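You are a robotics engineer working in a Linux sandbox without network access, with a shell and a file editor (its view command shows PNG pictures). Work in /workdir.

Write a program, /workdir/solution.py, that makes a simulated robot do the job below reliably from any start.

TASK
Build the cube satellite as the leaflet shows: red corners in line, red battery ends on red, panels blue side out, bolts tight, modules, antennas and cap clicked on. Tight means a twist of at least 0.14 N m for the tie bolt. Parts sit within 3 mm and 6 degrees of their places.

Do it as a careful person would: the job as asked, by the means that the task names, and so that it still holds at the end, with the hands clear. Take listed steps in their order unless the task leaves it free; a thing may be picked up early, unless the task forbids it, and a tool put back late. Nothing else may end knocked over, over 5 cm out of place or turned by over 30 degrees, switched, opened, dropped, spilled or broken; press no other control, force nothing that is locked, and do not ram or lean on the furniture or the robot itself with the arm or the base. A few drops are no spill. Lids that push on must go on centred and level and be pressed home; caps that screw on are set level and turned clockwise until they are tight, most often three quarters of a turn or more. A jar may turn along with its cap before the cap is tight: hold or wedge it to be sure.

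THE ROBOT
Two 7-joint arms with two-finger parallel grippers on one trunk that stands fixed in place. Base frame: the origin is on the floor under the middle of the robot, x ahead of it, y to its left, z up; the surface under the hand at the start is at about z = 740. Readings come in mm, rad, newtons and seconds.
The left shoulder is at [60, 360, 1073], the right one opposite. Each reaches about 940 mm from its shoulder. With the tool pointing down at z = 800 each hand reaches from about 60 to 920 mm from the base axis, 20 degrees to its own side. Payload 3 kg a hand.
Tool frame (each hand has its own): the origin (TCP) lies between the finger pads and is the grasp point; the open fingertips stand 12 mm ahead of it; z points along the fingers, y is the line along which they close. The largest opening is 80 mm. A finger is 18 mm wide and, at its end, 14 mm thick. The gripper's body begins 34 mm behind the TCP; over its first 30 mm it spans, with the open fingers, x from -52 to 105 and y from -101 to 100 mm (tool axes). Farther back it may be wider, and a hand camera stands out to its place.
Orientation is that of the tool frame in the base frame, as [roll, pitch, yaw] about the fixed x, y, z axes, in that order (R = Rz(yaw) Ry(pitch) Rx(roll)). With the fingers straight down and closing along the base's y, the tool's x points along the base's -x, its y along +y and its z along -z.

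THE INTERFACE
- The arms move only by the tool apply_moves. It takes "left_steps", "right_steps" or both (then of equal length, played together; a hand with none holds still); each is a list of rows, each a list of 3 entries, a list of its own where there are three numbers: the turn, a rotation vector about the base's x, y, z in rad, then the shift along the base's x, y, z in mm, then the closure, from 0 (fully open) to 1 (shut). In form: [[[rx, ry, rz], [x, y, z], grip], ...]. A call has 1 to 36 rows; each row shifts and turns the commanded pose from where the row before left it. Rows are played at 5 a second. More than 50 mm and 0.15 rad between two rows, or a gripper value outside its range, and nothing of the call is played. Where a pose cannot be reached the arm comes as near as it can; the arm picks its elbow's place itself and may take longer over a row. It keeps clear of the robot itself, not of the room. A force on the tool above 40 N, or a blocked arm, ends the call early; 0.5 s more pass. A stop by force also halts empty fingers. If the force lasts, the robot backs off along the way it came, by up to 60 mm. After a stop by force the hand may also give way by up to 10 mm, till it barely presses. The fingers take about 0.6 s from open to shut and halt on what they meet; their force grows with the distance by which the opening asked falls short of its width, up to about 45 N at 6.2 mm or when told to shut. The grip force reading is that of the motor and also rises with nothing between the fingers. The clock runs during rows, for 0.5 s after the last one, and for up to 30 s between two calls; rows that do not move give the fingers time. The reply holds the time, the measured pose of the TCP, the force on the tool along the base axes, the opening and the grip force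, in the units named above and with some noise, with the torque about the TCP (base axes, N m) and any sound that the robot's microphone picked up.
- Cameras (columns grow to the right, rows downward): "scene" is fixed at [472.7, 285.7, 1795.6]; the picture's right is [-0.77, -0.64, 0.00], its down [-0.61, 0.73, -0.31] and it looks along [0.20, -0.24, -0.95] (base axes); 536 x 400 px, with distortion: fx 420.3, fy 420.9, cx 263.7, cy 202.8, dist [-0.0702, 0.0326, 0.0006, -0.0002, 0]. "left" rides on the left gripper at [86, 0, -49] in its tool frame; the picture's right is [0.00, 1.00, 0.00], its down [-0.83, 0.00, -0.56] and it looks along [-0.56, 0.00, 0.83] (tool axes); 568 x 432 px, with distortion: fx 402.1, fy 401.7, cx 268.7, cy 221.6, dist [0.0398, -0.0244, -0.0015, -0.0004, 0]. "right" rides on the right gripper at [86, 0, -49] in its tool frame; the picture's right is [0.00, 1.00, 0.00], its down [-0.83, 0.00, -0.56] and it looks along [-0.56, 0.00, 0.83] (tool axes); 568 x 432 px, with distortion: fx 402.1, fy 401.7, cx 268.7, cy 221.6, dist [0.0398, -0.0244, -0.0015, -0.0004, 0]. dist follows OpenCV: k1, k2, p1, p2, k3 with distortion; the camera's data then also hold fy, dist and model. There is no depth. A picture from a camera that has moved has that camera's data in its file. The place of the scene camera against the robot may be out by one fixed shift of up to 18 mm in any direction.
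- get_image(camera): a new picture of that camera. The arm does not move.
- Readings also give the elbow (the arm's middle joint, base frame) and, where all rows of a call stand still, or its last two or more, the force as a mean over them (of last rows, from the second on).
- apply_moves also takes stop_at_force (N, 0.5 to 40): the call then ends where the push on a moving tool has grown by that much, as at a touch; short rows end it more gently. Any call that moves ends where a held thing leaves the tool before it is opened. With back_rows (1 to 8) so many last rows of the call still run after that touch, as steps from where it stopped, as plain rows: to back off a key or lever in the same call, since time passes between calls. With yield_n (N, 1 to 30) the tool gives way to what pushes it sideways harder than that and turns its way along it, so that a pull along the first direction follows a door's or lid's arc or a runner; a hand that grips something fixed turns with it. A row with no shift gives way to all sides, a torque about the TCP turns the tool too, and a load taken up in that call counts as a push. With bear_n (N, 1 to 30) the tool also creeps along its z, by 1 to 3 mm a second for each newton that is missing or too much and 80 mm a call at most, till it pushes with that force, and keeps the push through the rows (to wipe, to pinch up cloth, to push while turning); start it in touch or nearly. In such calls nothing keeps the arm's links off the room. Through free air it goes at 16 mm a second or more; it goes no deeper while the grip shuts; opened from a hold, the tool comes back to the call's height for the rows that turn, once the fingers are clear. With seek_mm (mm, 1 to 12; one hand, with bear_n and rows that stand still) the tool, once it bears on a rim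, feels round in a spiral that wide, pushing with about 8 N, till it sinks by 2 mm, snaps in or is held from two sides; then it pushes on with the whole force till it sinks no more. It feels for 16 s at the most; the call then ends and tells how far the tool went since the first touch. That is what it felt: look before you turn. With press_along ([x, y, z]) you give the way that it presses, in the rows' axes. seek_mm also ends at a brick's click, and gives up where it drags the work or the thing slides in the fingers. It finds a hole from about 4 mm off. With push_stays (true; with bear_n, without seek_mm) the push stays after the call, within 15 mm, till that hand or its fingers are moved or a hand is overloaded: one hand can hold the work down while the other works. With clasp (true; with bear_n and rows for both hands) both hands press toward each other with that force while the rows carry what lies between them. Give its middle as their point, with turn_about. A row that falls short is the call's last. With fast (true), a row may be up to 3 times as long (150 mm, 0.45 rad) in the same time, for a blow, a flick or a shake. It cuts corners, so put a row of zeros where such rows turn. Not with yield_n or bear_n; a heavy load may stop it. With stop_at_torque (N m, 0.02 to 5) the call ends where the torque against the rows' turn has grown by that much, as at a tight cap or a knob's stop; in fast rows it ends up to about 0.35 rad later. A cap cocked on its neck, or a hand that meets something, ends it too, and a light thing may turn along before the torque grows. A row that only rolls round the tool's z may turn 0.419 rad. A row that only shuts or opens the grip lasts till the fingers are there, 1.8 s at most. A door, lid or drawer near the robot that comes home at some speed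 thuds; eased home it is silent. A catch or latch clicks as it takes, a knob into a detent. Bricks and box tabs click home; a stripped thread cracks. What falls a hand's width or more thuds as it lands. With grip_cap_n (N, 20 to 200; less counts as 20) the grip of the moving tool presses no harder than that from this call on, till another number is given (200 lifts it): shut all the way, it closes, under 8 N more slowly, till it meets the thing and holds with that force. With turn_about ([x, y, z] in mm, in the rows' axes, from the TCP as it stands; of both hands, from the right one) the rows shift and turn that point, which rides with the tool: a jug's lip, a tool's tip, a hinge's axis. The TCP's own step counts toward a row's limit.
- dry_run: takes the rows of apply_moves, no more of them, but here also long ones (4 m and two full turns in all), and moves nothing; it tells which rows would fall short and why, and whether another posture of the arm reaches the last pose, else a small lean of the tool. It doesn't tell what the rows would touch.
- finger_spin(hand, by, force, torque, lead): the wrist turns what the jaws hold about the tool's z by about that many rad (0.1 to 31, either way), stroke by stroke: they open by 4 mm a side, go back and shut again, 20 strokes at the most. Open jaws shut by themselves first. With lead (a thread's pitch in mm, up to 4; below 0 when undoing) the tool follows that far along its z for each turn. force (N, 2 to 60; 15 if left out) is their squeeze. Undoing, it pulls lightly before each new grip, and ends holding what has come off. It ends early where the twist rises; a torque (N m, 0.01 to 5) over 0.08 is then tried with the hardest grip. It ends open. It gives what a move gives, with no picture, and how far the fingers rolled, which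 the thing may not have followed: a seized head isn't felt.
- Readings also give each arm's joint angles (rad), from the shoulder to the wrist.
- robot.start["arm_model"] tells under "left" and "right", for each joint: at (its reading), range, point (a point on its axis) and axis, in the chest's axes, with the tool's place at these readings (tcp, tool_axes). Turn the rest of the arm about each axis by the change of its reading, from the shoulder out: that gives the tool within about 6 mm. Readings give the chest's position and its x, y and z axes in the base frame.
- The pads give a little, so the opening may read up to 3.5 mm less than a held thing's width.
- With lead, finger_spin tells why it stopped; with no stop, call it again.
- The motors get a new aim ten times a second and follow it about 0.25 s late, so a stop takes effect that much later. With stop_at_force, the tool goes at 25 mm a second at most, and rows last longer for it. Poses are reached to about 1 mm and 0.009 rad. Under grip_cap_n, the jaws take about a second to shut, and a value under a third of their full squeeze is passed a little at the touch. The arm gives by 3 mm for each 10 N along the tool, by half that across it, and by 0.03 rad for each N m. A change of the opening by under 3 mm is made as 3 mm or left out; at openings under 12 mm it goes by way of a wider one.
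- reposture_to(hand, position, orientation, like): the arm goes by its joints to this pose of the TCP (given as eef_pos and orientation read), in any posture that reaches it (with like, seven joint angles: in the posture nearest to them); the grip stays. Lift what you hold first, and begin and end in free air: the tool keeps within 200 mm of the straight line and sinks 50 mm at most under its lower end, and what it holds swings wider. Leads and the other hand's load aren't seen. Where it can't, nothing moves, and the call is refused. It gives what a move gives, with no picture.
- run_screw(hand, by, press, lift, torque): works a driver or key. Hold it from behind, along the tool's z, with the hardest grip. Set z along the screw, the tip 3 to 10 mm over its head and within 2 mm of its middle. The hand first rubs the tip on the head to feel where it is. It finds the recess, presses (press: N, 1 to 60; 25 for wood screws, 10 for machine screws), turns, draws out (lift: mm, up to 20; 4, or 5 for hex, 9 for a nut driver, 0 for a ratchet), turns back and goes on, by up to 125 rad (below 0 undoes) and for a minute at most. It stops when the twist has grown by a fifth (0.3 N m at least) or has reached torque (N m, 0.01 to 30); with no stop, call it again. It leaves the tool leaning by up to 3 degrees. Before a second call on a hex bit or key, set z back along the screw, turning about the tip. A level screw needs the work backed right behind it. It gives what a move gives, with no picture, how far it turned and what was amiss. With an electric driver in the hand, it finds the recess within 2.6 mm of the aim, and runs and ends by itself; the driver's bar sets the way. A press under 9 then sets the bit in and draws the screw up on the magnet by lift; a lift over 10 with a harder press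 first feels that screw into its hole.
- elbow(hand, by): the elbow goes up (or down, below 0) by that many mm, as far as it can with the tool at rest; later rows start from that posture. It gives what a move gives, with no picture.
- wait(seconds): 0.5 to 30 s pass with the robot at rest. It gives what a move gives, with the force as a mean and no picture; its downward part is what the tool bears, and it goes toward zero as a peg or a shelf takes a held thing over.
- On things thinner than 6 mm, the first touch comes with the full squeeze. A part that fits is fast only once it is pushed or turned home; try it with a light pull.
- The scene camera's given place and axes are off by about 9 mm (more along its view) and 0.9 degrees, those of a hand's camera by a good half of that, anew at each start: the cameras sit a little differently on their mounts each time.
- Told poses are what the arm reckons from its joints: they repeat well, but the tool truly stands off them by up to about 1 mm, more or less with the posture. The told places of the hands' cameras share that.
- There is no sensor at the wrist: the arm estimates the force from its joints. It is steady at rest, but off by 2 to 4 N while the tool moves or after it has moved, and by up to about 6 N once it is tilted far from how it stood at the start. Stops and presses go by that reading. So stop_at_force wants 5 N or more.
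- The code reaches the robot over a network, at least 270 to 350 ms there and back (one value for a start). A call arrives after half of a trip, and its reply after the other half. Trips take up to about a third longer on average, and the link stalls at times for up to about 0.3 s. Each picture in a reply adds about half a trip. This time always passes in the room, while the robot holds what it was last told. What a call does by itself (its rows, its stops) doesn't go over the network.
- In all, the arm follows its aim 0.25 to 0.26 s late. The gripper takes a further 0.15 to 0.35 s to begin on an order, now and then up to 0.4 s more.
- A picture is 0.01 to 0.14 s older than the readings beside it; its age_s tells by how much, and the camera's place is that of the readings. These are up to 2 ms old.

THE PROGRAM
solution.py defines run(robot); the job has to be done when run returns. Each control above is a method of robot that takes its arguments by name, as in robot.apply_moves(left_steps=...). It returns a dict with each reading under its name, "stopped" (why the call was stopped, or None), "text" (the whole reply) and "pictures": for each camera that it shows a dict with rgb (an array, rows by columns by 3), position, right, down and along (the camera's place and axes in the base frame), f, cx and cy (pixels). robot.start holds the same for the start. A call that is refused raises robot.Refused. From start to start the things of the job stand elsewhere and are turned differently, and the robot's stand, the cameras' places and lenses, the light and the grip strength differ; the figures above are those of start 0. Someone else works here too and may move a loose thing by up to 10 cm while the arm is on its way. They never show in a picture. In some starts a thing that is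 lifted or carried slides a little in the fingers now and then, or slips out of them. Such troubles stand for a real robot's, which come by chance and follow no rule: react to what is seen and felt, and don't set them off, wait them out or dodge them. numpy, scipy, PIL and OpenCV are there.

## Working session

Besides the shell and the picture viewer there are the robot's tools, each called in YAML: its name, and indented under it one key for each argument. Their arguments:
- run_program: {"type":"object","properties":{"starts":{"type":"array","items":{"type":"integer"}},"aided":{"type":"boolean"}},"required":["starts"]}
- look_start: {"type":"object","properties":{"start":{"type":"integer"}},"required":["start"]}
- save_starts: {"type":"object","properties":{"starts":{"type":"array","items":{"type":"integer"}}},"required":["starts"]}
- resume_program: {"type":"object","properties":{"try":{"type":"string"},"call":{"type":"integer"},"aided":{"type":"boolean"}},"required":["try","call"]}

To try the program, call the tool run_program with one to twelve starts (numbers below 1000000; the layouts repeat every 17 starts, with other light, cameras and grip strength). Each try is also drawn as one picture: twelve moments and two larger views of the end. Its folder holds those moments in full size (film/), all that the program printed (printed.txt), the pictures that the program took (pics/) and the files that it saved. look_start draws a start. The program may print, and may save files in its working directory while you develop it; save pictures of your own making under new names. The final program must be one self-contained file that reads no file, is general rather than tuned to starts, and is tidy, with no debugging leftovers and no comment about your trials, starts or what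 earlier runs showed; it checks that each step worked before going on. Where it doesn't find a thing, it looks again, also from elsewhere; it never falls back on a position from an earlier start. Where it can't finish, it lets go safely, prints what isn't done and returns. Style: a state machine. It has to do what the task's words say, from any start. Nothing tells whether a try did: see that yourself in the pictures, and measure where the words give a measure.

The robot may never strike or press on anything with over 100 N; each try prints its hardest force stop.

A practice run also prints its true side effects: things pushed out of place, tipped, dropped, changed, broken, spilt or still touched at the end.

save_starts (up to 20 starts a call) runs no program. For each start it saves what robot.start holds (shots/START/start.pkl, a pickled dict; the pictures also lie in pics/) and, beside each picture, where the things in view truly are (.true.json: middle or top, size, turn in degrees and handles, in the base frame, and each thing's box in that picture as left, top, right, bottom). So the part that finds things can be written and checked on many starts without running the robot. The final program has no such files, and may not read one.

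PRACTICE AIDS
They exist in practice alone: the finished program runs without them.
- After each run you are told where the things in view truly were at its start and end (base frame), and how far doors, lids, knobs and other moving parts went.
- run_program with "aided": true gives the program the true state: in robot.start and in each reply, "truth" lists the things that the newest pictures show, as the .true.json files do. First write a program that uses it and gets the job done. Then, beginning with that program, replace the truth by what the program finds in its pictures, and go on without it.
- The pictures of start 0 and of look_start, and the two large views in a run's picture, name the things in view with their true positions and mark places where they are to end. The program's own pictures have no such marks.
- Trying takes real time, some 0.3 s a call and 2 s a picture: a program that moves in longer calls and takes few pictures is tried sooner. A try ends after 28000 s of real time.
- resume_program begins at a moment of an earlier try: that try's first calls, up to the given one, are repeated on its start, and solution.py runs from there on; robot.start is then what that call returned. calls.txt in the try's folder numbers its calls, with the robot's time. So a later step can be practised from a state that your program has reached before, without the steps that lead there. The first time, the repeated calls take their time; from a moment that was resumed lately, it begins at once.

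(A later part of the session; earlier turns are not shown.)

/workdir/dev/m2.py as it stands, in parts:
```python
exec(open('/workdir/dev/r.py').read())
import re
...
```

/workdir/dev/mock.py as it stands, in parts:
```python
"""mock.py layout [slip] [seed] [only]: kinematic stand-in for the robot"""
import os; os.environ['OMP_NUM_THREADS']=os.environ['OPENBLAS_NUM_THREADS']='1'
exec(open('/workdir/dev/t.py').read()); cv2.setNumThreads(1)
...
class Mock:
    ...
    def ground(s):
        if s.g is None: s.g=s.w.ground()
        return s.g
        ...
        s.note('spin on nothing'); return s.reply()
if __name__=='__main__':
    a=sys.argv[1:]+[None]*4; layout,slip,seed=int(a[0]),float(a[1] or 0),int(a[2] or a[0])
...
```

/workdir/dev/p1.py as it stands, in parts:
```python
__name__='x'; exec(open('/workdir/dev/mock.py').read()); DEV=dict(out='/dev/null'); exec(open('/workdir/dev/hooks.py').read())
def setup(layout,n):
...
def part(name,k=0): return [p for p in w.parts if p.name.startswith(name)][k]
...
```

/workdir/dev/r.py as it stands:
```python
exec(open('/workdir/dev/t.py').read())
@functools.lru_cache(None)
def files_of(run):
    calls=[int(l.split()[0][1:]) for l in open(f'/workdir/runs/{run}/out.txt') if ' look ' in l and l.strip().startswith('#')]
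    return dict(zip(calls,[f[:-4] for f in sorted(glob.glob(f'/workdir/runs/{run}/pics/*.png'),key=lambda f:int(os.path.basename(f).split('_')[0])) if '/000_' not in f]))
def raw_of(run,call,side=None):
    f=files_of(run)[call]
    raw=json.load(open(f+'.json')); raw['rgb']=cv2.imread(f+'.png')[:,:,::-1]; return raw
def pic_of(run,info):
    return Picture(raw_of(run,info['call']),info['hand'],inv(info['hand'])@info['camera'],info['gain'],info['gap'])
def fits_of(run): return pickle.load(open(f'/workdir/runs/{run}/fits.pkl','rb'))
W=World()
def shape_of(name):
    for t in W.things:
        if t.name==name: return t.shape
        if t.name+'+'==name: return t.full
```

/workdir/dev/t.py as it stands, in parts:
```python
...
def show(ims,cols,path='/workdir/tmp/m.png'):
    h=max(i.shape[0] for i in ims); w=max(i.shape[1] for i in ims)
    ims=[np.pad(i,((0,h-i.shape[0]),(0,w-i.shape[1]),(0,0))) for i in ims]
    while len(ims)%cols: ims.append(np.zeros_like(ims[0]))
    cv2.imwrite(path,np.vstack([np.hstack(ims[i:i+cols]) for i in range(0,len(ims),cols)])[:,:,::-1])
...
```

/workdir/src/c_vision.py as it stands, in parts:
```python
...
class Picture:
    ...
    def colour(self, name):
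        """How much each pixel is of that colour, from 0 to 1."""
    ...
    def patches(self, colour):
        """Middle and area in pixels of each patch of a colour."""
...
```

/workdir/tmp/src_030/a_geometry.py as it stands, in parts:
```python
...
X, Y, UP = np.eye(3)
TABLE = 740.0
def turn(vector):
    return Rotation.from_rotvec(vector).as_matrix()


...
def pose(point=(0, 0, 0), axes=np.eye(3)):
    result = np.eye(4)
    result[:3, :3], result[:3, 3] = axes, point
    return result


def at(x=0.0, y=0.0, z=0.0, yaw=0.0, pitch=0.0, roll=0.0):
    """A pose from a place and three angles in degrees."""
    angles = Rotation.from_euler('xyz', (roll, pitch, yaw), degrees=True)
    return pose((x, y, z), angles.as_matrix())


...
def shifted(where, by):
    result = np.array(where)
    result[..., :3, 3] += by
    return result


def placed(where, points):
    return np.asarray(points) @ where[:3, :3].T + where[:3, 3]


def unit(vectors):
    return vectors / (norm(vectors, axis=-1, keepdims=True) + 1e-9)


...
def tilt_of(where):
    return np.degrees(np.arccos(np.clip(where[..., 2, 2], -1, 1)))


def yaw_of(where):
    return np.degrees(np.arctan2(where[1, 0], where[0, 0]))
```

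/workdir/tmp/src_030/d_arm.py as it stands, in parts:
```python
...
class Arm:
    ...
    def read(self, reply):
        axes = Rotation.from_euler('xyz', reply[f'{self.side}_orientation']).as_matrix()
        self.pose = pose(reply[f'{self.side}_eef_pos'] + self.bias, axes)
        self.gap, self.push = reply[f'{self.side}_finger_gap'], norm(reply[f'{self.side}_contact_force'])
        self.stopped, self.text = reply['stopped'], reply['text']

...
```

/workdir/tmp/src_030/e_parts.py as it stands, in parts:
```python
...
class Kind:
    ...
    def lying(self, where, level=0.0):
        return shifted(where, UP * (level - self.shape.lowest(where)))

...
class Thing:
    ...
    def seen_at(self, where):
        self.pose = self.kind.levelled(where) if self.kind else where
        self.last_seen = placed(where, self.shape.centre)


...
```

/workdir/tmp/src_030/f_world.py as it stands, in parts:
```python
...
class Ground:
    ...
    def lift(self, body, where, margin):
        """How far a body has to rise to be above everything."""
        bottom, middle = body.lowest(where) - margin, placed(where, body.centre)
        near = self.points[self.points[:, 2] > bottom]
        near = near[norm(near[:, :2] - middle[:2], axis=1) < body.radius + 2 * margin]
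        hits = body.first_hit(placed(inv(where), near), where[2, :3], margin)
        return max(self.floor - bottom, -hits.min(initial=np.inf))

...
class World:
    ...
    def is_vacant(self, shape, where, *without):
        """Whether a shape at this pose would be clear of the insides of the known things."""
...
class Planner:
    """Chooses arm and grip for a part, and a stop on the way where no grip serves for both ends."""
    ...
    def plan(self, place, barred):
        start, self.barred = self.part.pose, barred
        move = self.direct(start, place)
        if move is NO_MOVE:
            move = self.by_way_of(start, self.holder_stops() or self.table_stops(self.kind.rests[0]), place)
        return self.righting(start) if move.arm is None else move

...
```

View /workdir/tmp/m.png

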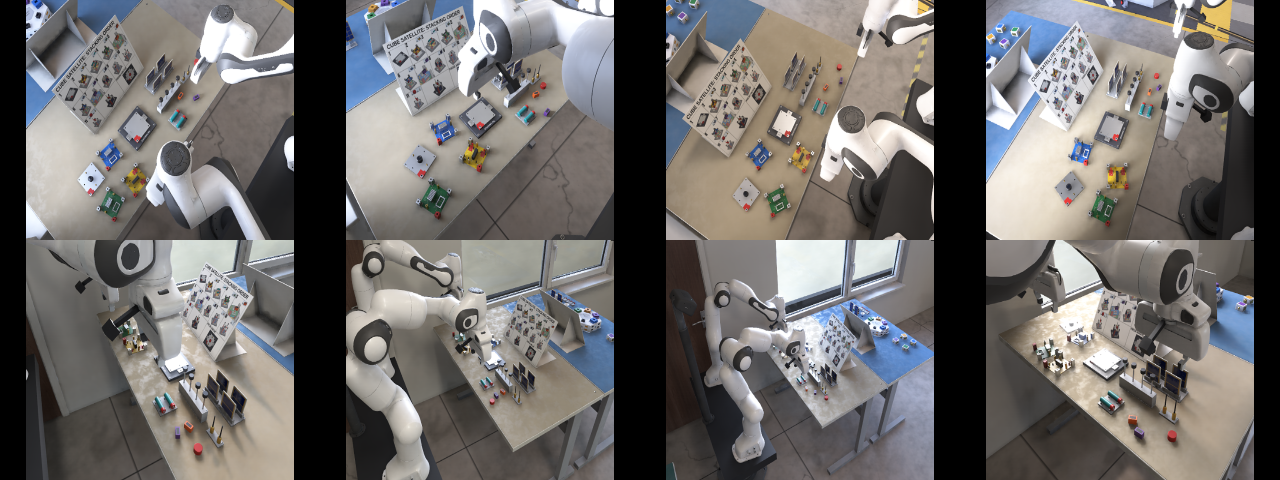

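```bash
cd /workdir; cat > dev/mc.py <<'EOF'
"""mc.py kind n [seed]: can the planner recover a part dropped along its way?"""
import os; os.environ['OMP_NUM_THREADS']=os.environ['OPENBLAS_NUM_THREADS']='1'
src=open('/workdir/dev/mock.py').read(); exec(src[:src.index("if __name__")]); P=lambda *a:0; NOW=dict(call=0)
def ps(T): return '(%.0f %.0f %.0f y%.0f t%.0f)' % (*T[:3, 3], yaw_of(T), tilt_of(T))
IDX=dict(cell=1,cell2=2,orange=4,purple=6,cap=16,antenna=17)
_m={}
def stage(layout,idx):
    Mock.pic=lambda s,h:dict(rgb=np.ones((2,2,3)))
    m=Mock(layout,0,layout); w=m.w
    for t in w.things: t.seen_at(t.pose)
    for pl in w.places[:idx]:
        p=next(q for q in w.parts if q.kind is pl.kind and not q.place); p.seen_at(pl.pose); p.place=pl
    pl=w.places[idx]; part=next(q for q in w.parts if q.kind is pl.kind and not q.place)
    return w,list(m.arms.values()),part,pl
def dropped(w,part,pl,rng):
    g=w.ground(part); a,b=part.last_seen,pl.pose[:3,3]
    while True:
        c=a+(b-a)*rng.uniform(.25,.85)+np.r_[rng.normal(0,25,2),0]
        rests=part.kind.rests[1:] if part.name=='antenna' else part.kind.rests
        R=at(yaw=rng.uniform(0,360))@rests[rng.integers(len(rests))]; R=part.kind.lying(shifted(R,c-placed(R,part.shape.centre)),TABLE)
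        d=turn(UP*rng.uniform(0,7))@X
        for k in range(40):
            T=shifted(R,d*k)
            if g.lift(part.shape,T,.3)<.31 and w.is_vacant(part.shape,T,part) and T[0,3]>565: return T
def chain(w,arms,part,pl):
    log=[]
    for k in range(6):
        mv=Planner(w,arms,part).plan(pl,set())
        if mv.arm is None: return False,log
        if mv.place is pl: return True,log
        part.seen_at(mv.place.pose@mv.spin)
        if not mv.place.host:
            rest=max(part.kind.rests+[r@s for r in part.kind.rests for s in part.kind.spins],key=lambda r:r[2,:3]@part.pose[2,:3]); u=part.pose[:3,:3]@rest[2,:3]
            part.seen_at(part.kind.lying(pose(part.pose[:3,3],turn(unit(np.cross(u,UP))*np.arccos(np.clip(u[2],-1,1)))@part.pose[:3,:3]),TABLE))
        log.append(('shove ' if mv.grip.width==0 else '')+ps(part.pose))
    return False,log
if __name__=='__main__':
    name,n=sys.argv[1],int(sys.argv[2]); rng=np.random.default_rng(int((sys.argv+[0])[3])); bad=0; ts=[]; steps=[]
    for k in range(n):
        layout=k%17; w,arms,part,pl=stage(layout,IDX[name])
        if len(sys.argv)<5: part.seen_at(dropped(w,part,pl,rng))
        T=part.pose; t=time.time(); ok,log=chain(w,arms,part,pl); ts.append(time.time()-t); steps.append(len(log))
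        if not ok: bad+=1; print('  fail',layout,ps(T),placed(T,part.shape.centre).round(0),T[2,:3].round(1),log,flush=True)
    print(name,'failed',bad,'of',n,'time mean %.1f max %.1f'%(np.mean(ts),max(ts)),'steps',np.bincount(steps))
EOF
(timeout 500 python3 dev/mc.py cell 40; timeout 200 python3 dev/mc.py orange 17 0 home) > tmp/a.txt 2>&1 & (timeout 550 python3 dev/mc.py orange 34) > tmp/b.txt 2>&1; wait; cat tmp/a.txt tmp/b.txt
```

```text
  fail 0 (754 -11 749 y12 t90) [754. -11. 749.] [-0.  1.  0.] []
  fail 1 (663 -17 749 y108 t90) [663. -17. 749.] [0. 1. 0.] []
  fail 2 (682 -11 749 y-113 t90) [682. -11. 749.] [0. 1. 0.] []
  fail 3 (676 1 749 y-24 t90) [676.   1. 749.] [0. 1. 0.] []
  fail 5 (673 58 749 y-151 t90) [674.  57. 749.] [0. 1. 0.] []
  fail 6 (676 34 749 y-28 t90) [676.  34. 749.] [0. 1. 0.] []
  fail 7 (755 -40 749 y15 t90) [755. -39. 749.] [-0.  1.  0.] []
  fail 9 (681 -22 749 y45 t90) [681. -22. 749.] [-0.  1.  0.] []
  fail 10 (661 60 749 y52 t90) [661.  60. 749.] [-0.  1.  0.] []
  fail 12 (680 -60 749 y-8 t90) [680. -60. 749.] [0. 1. 0.] []
  fail 13 (671 43 749 y-43 t90) [672.  43. 749.] [0. 1. 0.] []
  fail 15 (688 -20 749 y32 t90) [688. -19. 749.] [-0.  1.  0.] []
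  fail 0 (712 -19 749 y-99 t90) [713. -19. 749.] [0. 1. 0.] []
  fail 1 (767 -17 749 y-31 t90) [767. -17. 749.] [0. 1. 0.] []
  fail 5 (693 -11 749 y147 t90) [693. -11. 749.] [0. 1. 0.] []
  fail 6 (682 -21 749 y69 t90) [681. -21. 749.] [-0.  1.  0.] []
  fail 8 (698 -2 749 y-90 t90) [699.  -2. 749.] [0. 1. 0.] []
  fail 9 (687 72 749 y-173 t90) [687.  72. 749.] [0. 1. 0.] []
  fail 10 (652 0 749 y153 t90) [652.   0. 749.] [0. 1. 0.] []
  fail 14 (655 -21 749 y69 t90) [654. -20. 749.] [-0.  1.  0.] []
  fail 15 (676 1 749 y128 t90) [675.   1. 749.] [0. 1. 0.] []
  fail 16 (704 4 749 y-135 t90) [704.   4. 749.] [0. 1. 0.] []
  fail 0 (700 7 749 y-140 t90) [700.   7. 749.] [0. 1. 0.] []
  fail 1 (689 -20 749 y154 t90) [689. -20. 749.] [0. 1. 0.] []
  fail 2 (769 -12 749 y-37 t90) [769. -12. 749.] [0. 1. 0.] []
  fail 4 (661 -13 749 y70 t90) [661. -13. 749.] [-0.  1.  0.] []
  fail 5 (665 33 749 y-155 t90) [665.  33. 749.] [0. 1. 0.] []
cell failed 27 of 40 time mean 0.1 max 0.3 steps [36  4]
orange failed 0 of 17 time mean 0.0 max 0.4 steps [16  1]
  fail 0 (758 -27 761 y-23 t180) [758. -27. 750.] [ 0.  0. -1.] []
  fail 1 (722 -6 761 y140 t180) [722.  -6. 750.] [ 0.  0. -1.] []
  fail 2 (671 -17 761 y-146 t180) [671. -17. 750.] [ 0.  0. -1.] ['(751 295 748 y0 t90)']
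  fail 5 (700 -86 761 y83 t180) [700. -86. 750.] [ 0.  0. -1.] []
  fail 6 (691 -40 755 y38 t90) [698. -49. 755.] [0. 1. 0.] []
  fail 7 (680 19 755 y-2 t90) [680.   8. 755.] [0. 1. 0.] []
  fail 9 (695 15 761 y41 t180) [695.  15. 750.] [ 0.  0. -1.] []
  fail 10 (700 -87 761 y-64 t180) [700. -87. 750.] [ 0.  0. -1.] []
  fail 11 (693 -47 740 y-40 t0) [693. -47. 750.] [0. 0. 1.] []
  fail 12 (700 -81 740 y-69 t0) [700. -81. 750.] [0. 0. 1.] []
  fail 13 (691 -38 755 y-134 t90) [683. -30. 755.] [0. 1. 0.] []
  fail 14 (657 1 761 y52 t180) [657.   1. 750.] [ 0.  0. -1.] ['(627 -224 755 y-90 t90)']
  fail 15 (681 12 748 y21 t90) [691.  16. 748.] [-1.  0.  0.] []
  fail 16 (730 -28 748 y111 t90) [726. -18. 748.] [-1.  0.  0.] []
  fail 0 (738 6 740 y-32 t0) [738.   6. 750.] [0. 0. 1.] []
  fail 1 (710 -4 740 y-8 t0) [710.  -4. 750.] [0. 0. 1.] []
  fail 2 (679 -44 755 y70 t90) [689. -47. 755.] [0. 1. 0.] []
  fail 3 (716 -21 748 y59 t90) [721. -12. 748.] [-1.  0.  0.] []
  fail 4 (747 8 755 y-76 t90) [737.   5. 755.] [0. 1. 0.] []
  fail 5 (683 -8 755 y176 t90) [683.   3. 755.] [0. 1. 0.] []
  fail 6 (698 -23 761 y-67 t180) [698. -23. 750.] [ 0.  0. -1.] []
  fail 7 (730 -13 740 y-59 t0) [730. -13. 750.] [0. 0. 1.] []
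  fail 9 (768 -85 748 y-165 t90) [758. -88. 748.] [-1.  0.  0.] []
  fail 10 (712 -22 740 y-53 t0) [712. -22. 750.] [0. 0. 1.] []
  fail 11 (702 10 748 y-155 t90) [693.   6. 748.] [-1.  0.  0.] []
  fail 12 (678 -74 755 y154 t90) [682. -64. 755.] [0. 1. 0.] []
  fail 13 (681 -63 748 y-63 t90) [686. -73. 748.] [-1.  0.  0.] []
  fail 14 (702 -71 740 y-155 t0) [702. -71. 750.] [0. 0. 1.] []
  fail 15 (625 33 761 y-89 t180) [625.  33. 750.] [ 0.  0. -1.] ['(897 248 755 y135 t90)']
  fail 16 (719 12 761 y101 t180) [719.  12. 750.] [ 0.  0. -1.] []
orange failed 30 of 34 time mean 0.9 max 4.7 steps [30  4]
```

```bash
cd /workdir; python3 - <<'EOF'
exec(open('/workdir/dev/r.py').read())
run='030_start8'; F=fits_of(run); ims=[]
for k in (124,132):
  for info in F[k]['pics']:
    p=pic_of(run,info); im=np.uint8(np.clip(p.rgb*150,0,255)); m=p.colour('teal')>.5
    for c,a in p.patches('teal'):
        if a>100: cv2.circle(im,tuple(int(v) for v in c),4,(255,255,0),1)
    ims.append(cv2.resize(im[::-1,::-1],None,fx=.75,fy=.75))
show(ims,3)
EOF
```

```text
(no output)
```

View /workdir/tmp/m.png

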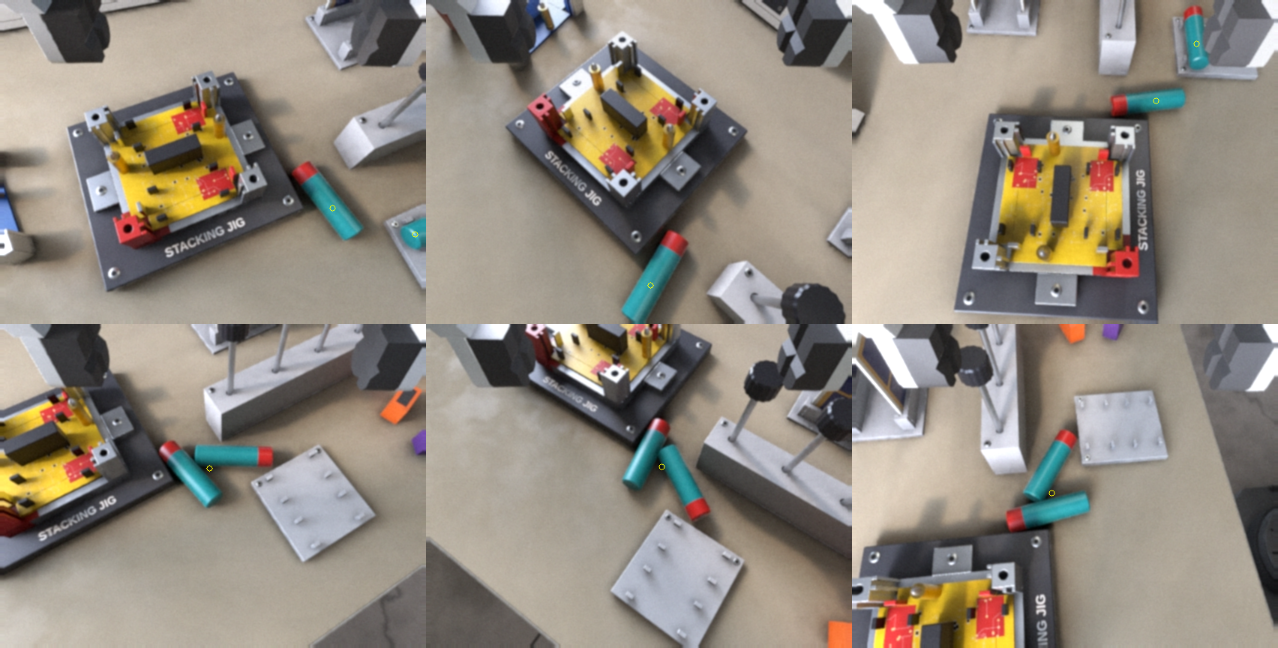

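```bash
cd /workdir && wc -l src/*.py && ls dev tmp | head -80 && cat src/d_arm.py
```

```text
   88 src/a_geometry.py
  259 src/b_shapes.py
  372 src/c_vision.py
  148 src/d_arm.py
  172 src/e_parts.py
  238 src/f_world.py
   57 src/g_hands.py
  508 src/h_job.py
 1842 total
dev:
a1.py
all.sh
arm0.py
ba1.py
ba2.py
base.py
build.py
c1.py
c2.py
c3.py
cam.py
crop.py
d1.py
e1.py
e2.py
e3.py
e4.py
e5.py
f1.py
g0.py
g1.py
g2.py
g3.py
h1.py
h2.py
he_left.npy
he_right.npy
hooks.py
i1.py
i2.py
i3.py
i4.py
i5.py
i6.py
i7.py
i8.py
i9.py
ih.py
l1.py
l2.py
lg.py
lo.py
log.py
m1.py
m2.py
mc.py
mk27.py
mock.py
mont.py
p1.py
r.py
sh.py
sl.py
snap.py
sub.py
t.py
t1.py
t2.py
t3.py
t4.py
t6.py
vis0.py
x1.py
x2.py
x3.py
x4.py
x5.py
x6.py
x7.py
x8.py
x9.py

tmp:
M0.pkl
a.txt
all.txt
all1.txt
b.txt
ba_024_start3.pkl
# -------------------------------------------------------------------- arms

OPEN = 80.0
PALM = Body([box(21, 101, (-110, -34)), box((-52, 0), 17, (-82, -45)), box((0, 112), 18, (-85, -42)),
             rod(0, 0, 46, (-207, -110)), rod(0, 0, 65, (-280, -150))])
TABLE_COLOUR = np.array([1, 0.97, 0.91])


class Mishap(Exception):
    """A step did not go as planned."""


class Slip(Mishap):
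    """The part has left the fingers."""


class Arm:
    """One arm with its fingers and its camera."""

    def __init__(self, robot, side):
        self.robot, self.side = robot, side
        self.sign = 1 if side == 'left' else -1
        self.shoulder = np.add(robot.start['chest position'], robot.start['arm_model'][side]['point'][0])
        self.home = tool(*(self.shoulder + (340, 160 * self.sign, -70)))
        self.mount, self.bias = MOUNT, np.zeros(3)
        self.read(robot.start)
        self.aim, self.opening, self.parked, self.sounds = self.pose, OPEN, False, ''
        gain = TABLE_COLOUR / np.median(robot.start['pictures'][side]['rgb'].reshape(-1, 3), axis=0).clip(1)
        self.gain = gain / gain.mean()

    def read(self, reply):
        axes = Rotation.from_euler('xyz', reply[f'{self.side}_orientation']).as_matrix()
        self.pose = pose(reply[f'{self.side}_eef_pos'] + self.bias, axes)
        self.gap, self.push = reply[f'{self.side}_finger_gap'], norm(reply[f'{self.side}_contact_force'])
        self.stopped, self.text = reply['stopped'], reply['text']

    def call(self, control, **arguments):
        try:
            self.read(getattr(self.robot, control)(**arguments))
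        except self.robot.Refused as refusal:
            raise Mishap(f'{control} was refused: {refusal}') from refusal
        self.sounds += ''.join(line for line in self.text.splitlines() if 'heard' in line)

    def correct_by(self, shift):
        """Adds a shift to all readings of the hand's place from now on."""
        self.bias, self.pose, self.aim = self.bias + shift, shifted(self.pose, shift), shifted(self.aim, shift)

    def heard_click(self):
        """Whether something has clicked since the last time of asking."""
        sounds, self.sounds = self.sounds, ''
        return 'snap' in sounds or 'click' in sounds

    def look(self):
        raw = self.robot.get_image(camera=self.side)['pictures'][self.side]
        return Picture(raw, self.pose, self.mount, self.gain, self.gap)

    def slack(self, hands):
        """How many mm of reach are left at these poses of the hand."""
        along = hands[..., :3, 2]
        wrist = hands[..., :3, 3] - 207 * along - self.shoulder
        axial = (wrist * along).sum(-1)
        return 719 - np.hypot(axial, norm(wrist - axial[..., None] * along, axis=-1) - 88)

    def roll(self, hands):
        """The hand's yaw as the wrist can take it, and how far that is from the middle of its range."""
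        wrist = hands[..., :3, 3] - 207 * hands[..., :3, 2] - self.shoulder
        middle = np.degrees(np.arctan2(wrist[..., 1], wrist[..., 0])) - 45 * self.sign
        yaw = np.degrees(np.arctan2(-hands[..., 1, 0] - hands[..., 0, 1], hands[..., 1, 1] - hands[..., 0, 0]))
        roll = (yaw - middle + 180) % 360 - 180
        return middle + roll, roll

    def strain(self, hands, rise=0.0):
        """How awkward these poses are, also when raised; endless where they are out of reach."""
        slack = np.minimum(self.slack(hands), self.slack(shifted(hands, UP * rise)))
        yaw, roll = self.roll(hands)
        lean = 180 - tilt_of(hands)
        strain = ((lean / 30) ** 2 + np.maximum(20 - slack, 0) / 10 + np.maximum(abs(roll) - 135, 0) / 25
                  + 0.15 * (1 - np.cos(np.radians(yaw))))
        return np.where((slack > 5) & (abs(roll) < 163) & (lean < 55), strain, np.inf)

    def between(self, a, b, step, angle=0.14):
        """Evenly spaced poses after a and up to b."""
        ends = []
        for hand in (a, b):
            yaw = self.roll(hand)[0]
            lean = turn_of(hand[:3, :3] @ tool(yaw=yaw)[:3, :3].T)
            ends.append(np.r_[hand[:3, 3], lean, yaw])
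        change = ends[1] - ends[0]
        turns = norm(change[3:6]) + abs(np.radians(change[6]))
        count = int(np.ceil(max(norm(change[:3]) / step, turns / angle, 1)))
        return [pose(mix[:3], turn(mix[3:6]) @ tool(yaw=mix[6])[:3, :3])
                for mix in np.linspace(*ends, count + 1)[1:]]

    def rows(self, way, step, angle=0.145):
        poses = [self.aim]
        for goal in way:
            poses += self.between(poses[-1], goal, step, angle)
        return [[turn_of(b[:3, :3] @ a[:3, :3].T).tolist(), (b[:3, 3] - a[:3, 3]).tolist(), 1 - self.opening / OPEN]
                for a, b in zip(poses, poses[1:])]

    def reaches(self, *way):
        rows = self.rows(way, 250, 0.7)
        try:
            return 'fall short' not in self.robot.dry_run(**{f'{self.side}_steps': rows})['text']
        except self.robot.Refused:
            return True

    def move(self, *way, step=40, force=None):
        """Goes through the poses. With a force it may end at a touch, and tells whether it did."""
        rows = self.rows(way + way[-1:], step)
        options = {'stop_at_force': force} if force else {}
        for first in range(0, len(rows), 36):
            self.call('apply_moves', **{f'{self.side}_steps': rows[first:first + 36]}, **options)
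            if self.stopped:
                self.aim = self.pose
                if 'left the tool' in self.stopped:
                    raise Slip(self.stopped)
                if force and 'force' in self.stopped:
                    return True
                raise Mishap(self.stopped)
        miss, angle = apart(way[-1], self.pose)
        if self.push > 9:
            self.aim = way[-1]
            if force:
                return True
        else:
            self.aim = self.pose if miss > 2.5 else halfway(way[-1], self.pose)
        if miss > 6 or angle > 4:
            raise Mishap('the hand did not arrive')
        return False

    def rise(self, by, step=25):
        self.move(shifted(self.aim, UP * by), step=step)

    def jaws(self, opening):
        self.opening = opening
        self.call('apply_moves', **{f'{self.side}_steps': [[[0, 0, 0], [0, 0, 0], 1 - opening / OPEN]] * 3})
        if self.stopped:
            self.aim = self.pose

    def spin(self, by, torque, pitch):
        """Turns a bolt clockwise with the fingers. Tells how far, and whether it came tight."""
        self.call('finger_spin', hand=self.side, by=by, force=15, torque=torque, lead=pitch)
        self.aim, self.opening = self.pose, min(self.gap, OPEN)
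        rolled = re.search(r'rolled: (-?[\d.]+)', self.text)
        return float(rolled[1]) if rolled else 0.0, 'rose to the torque' in self.text
```

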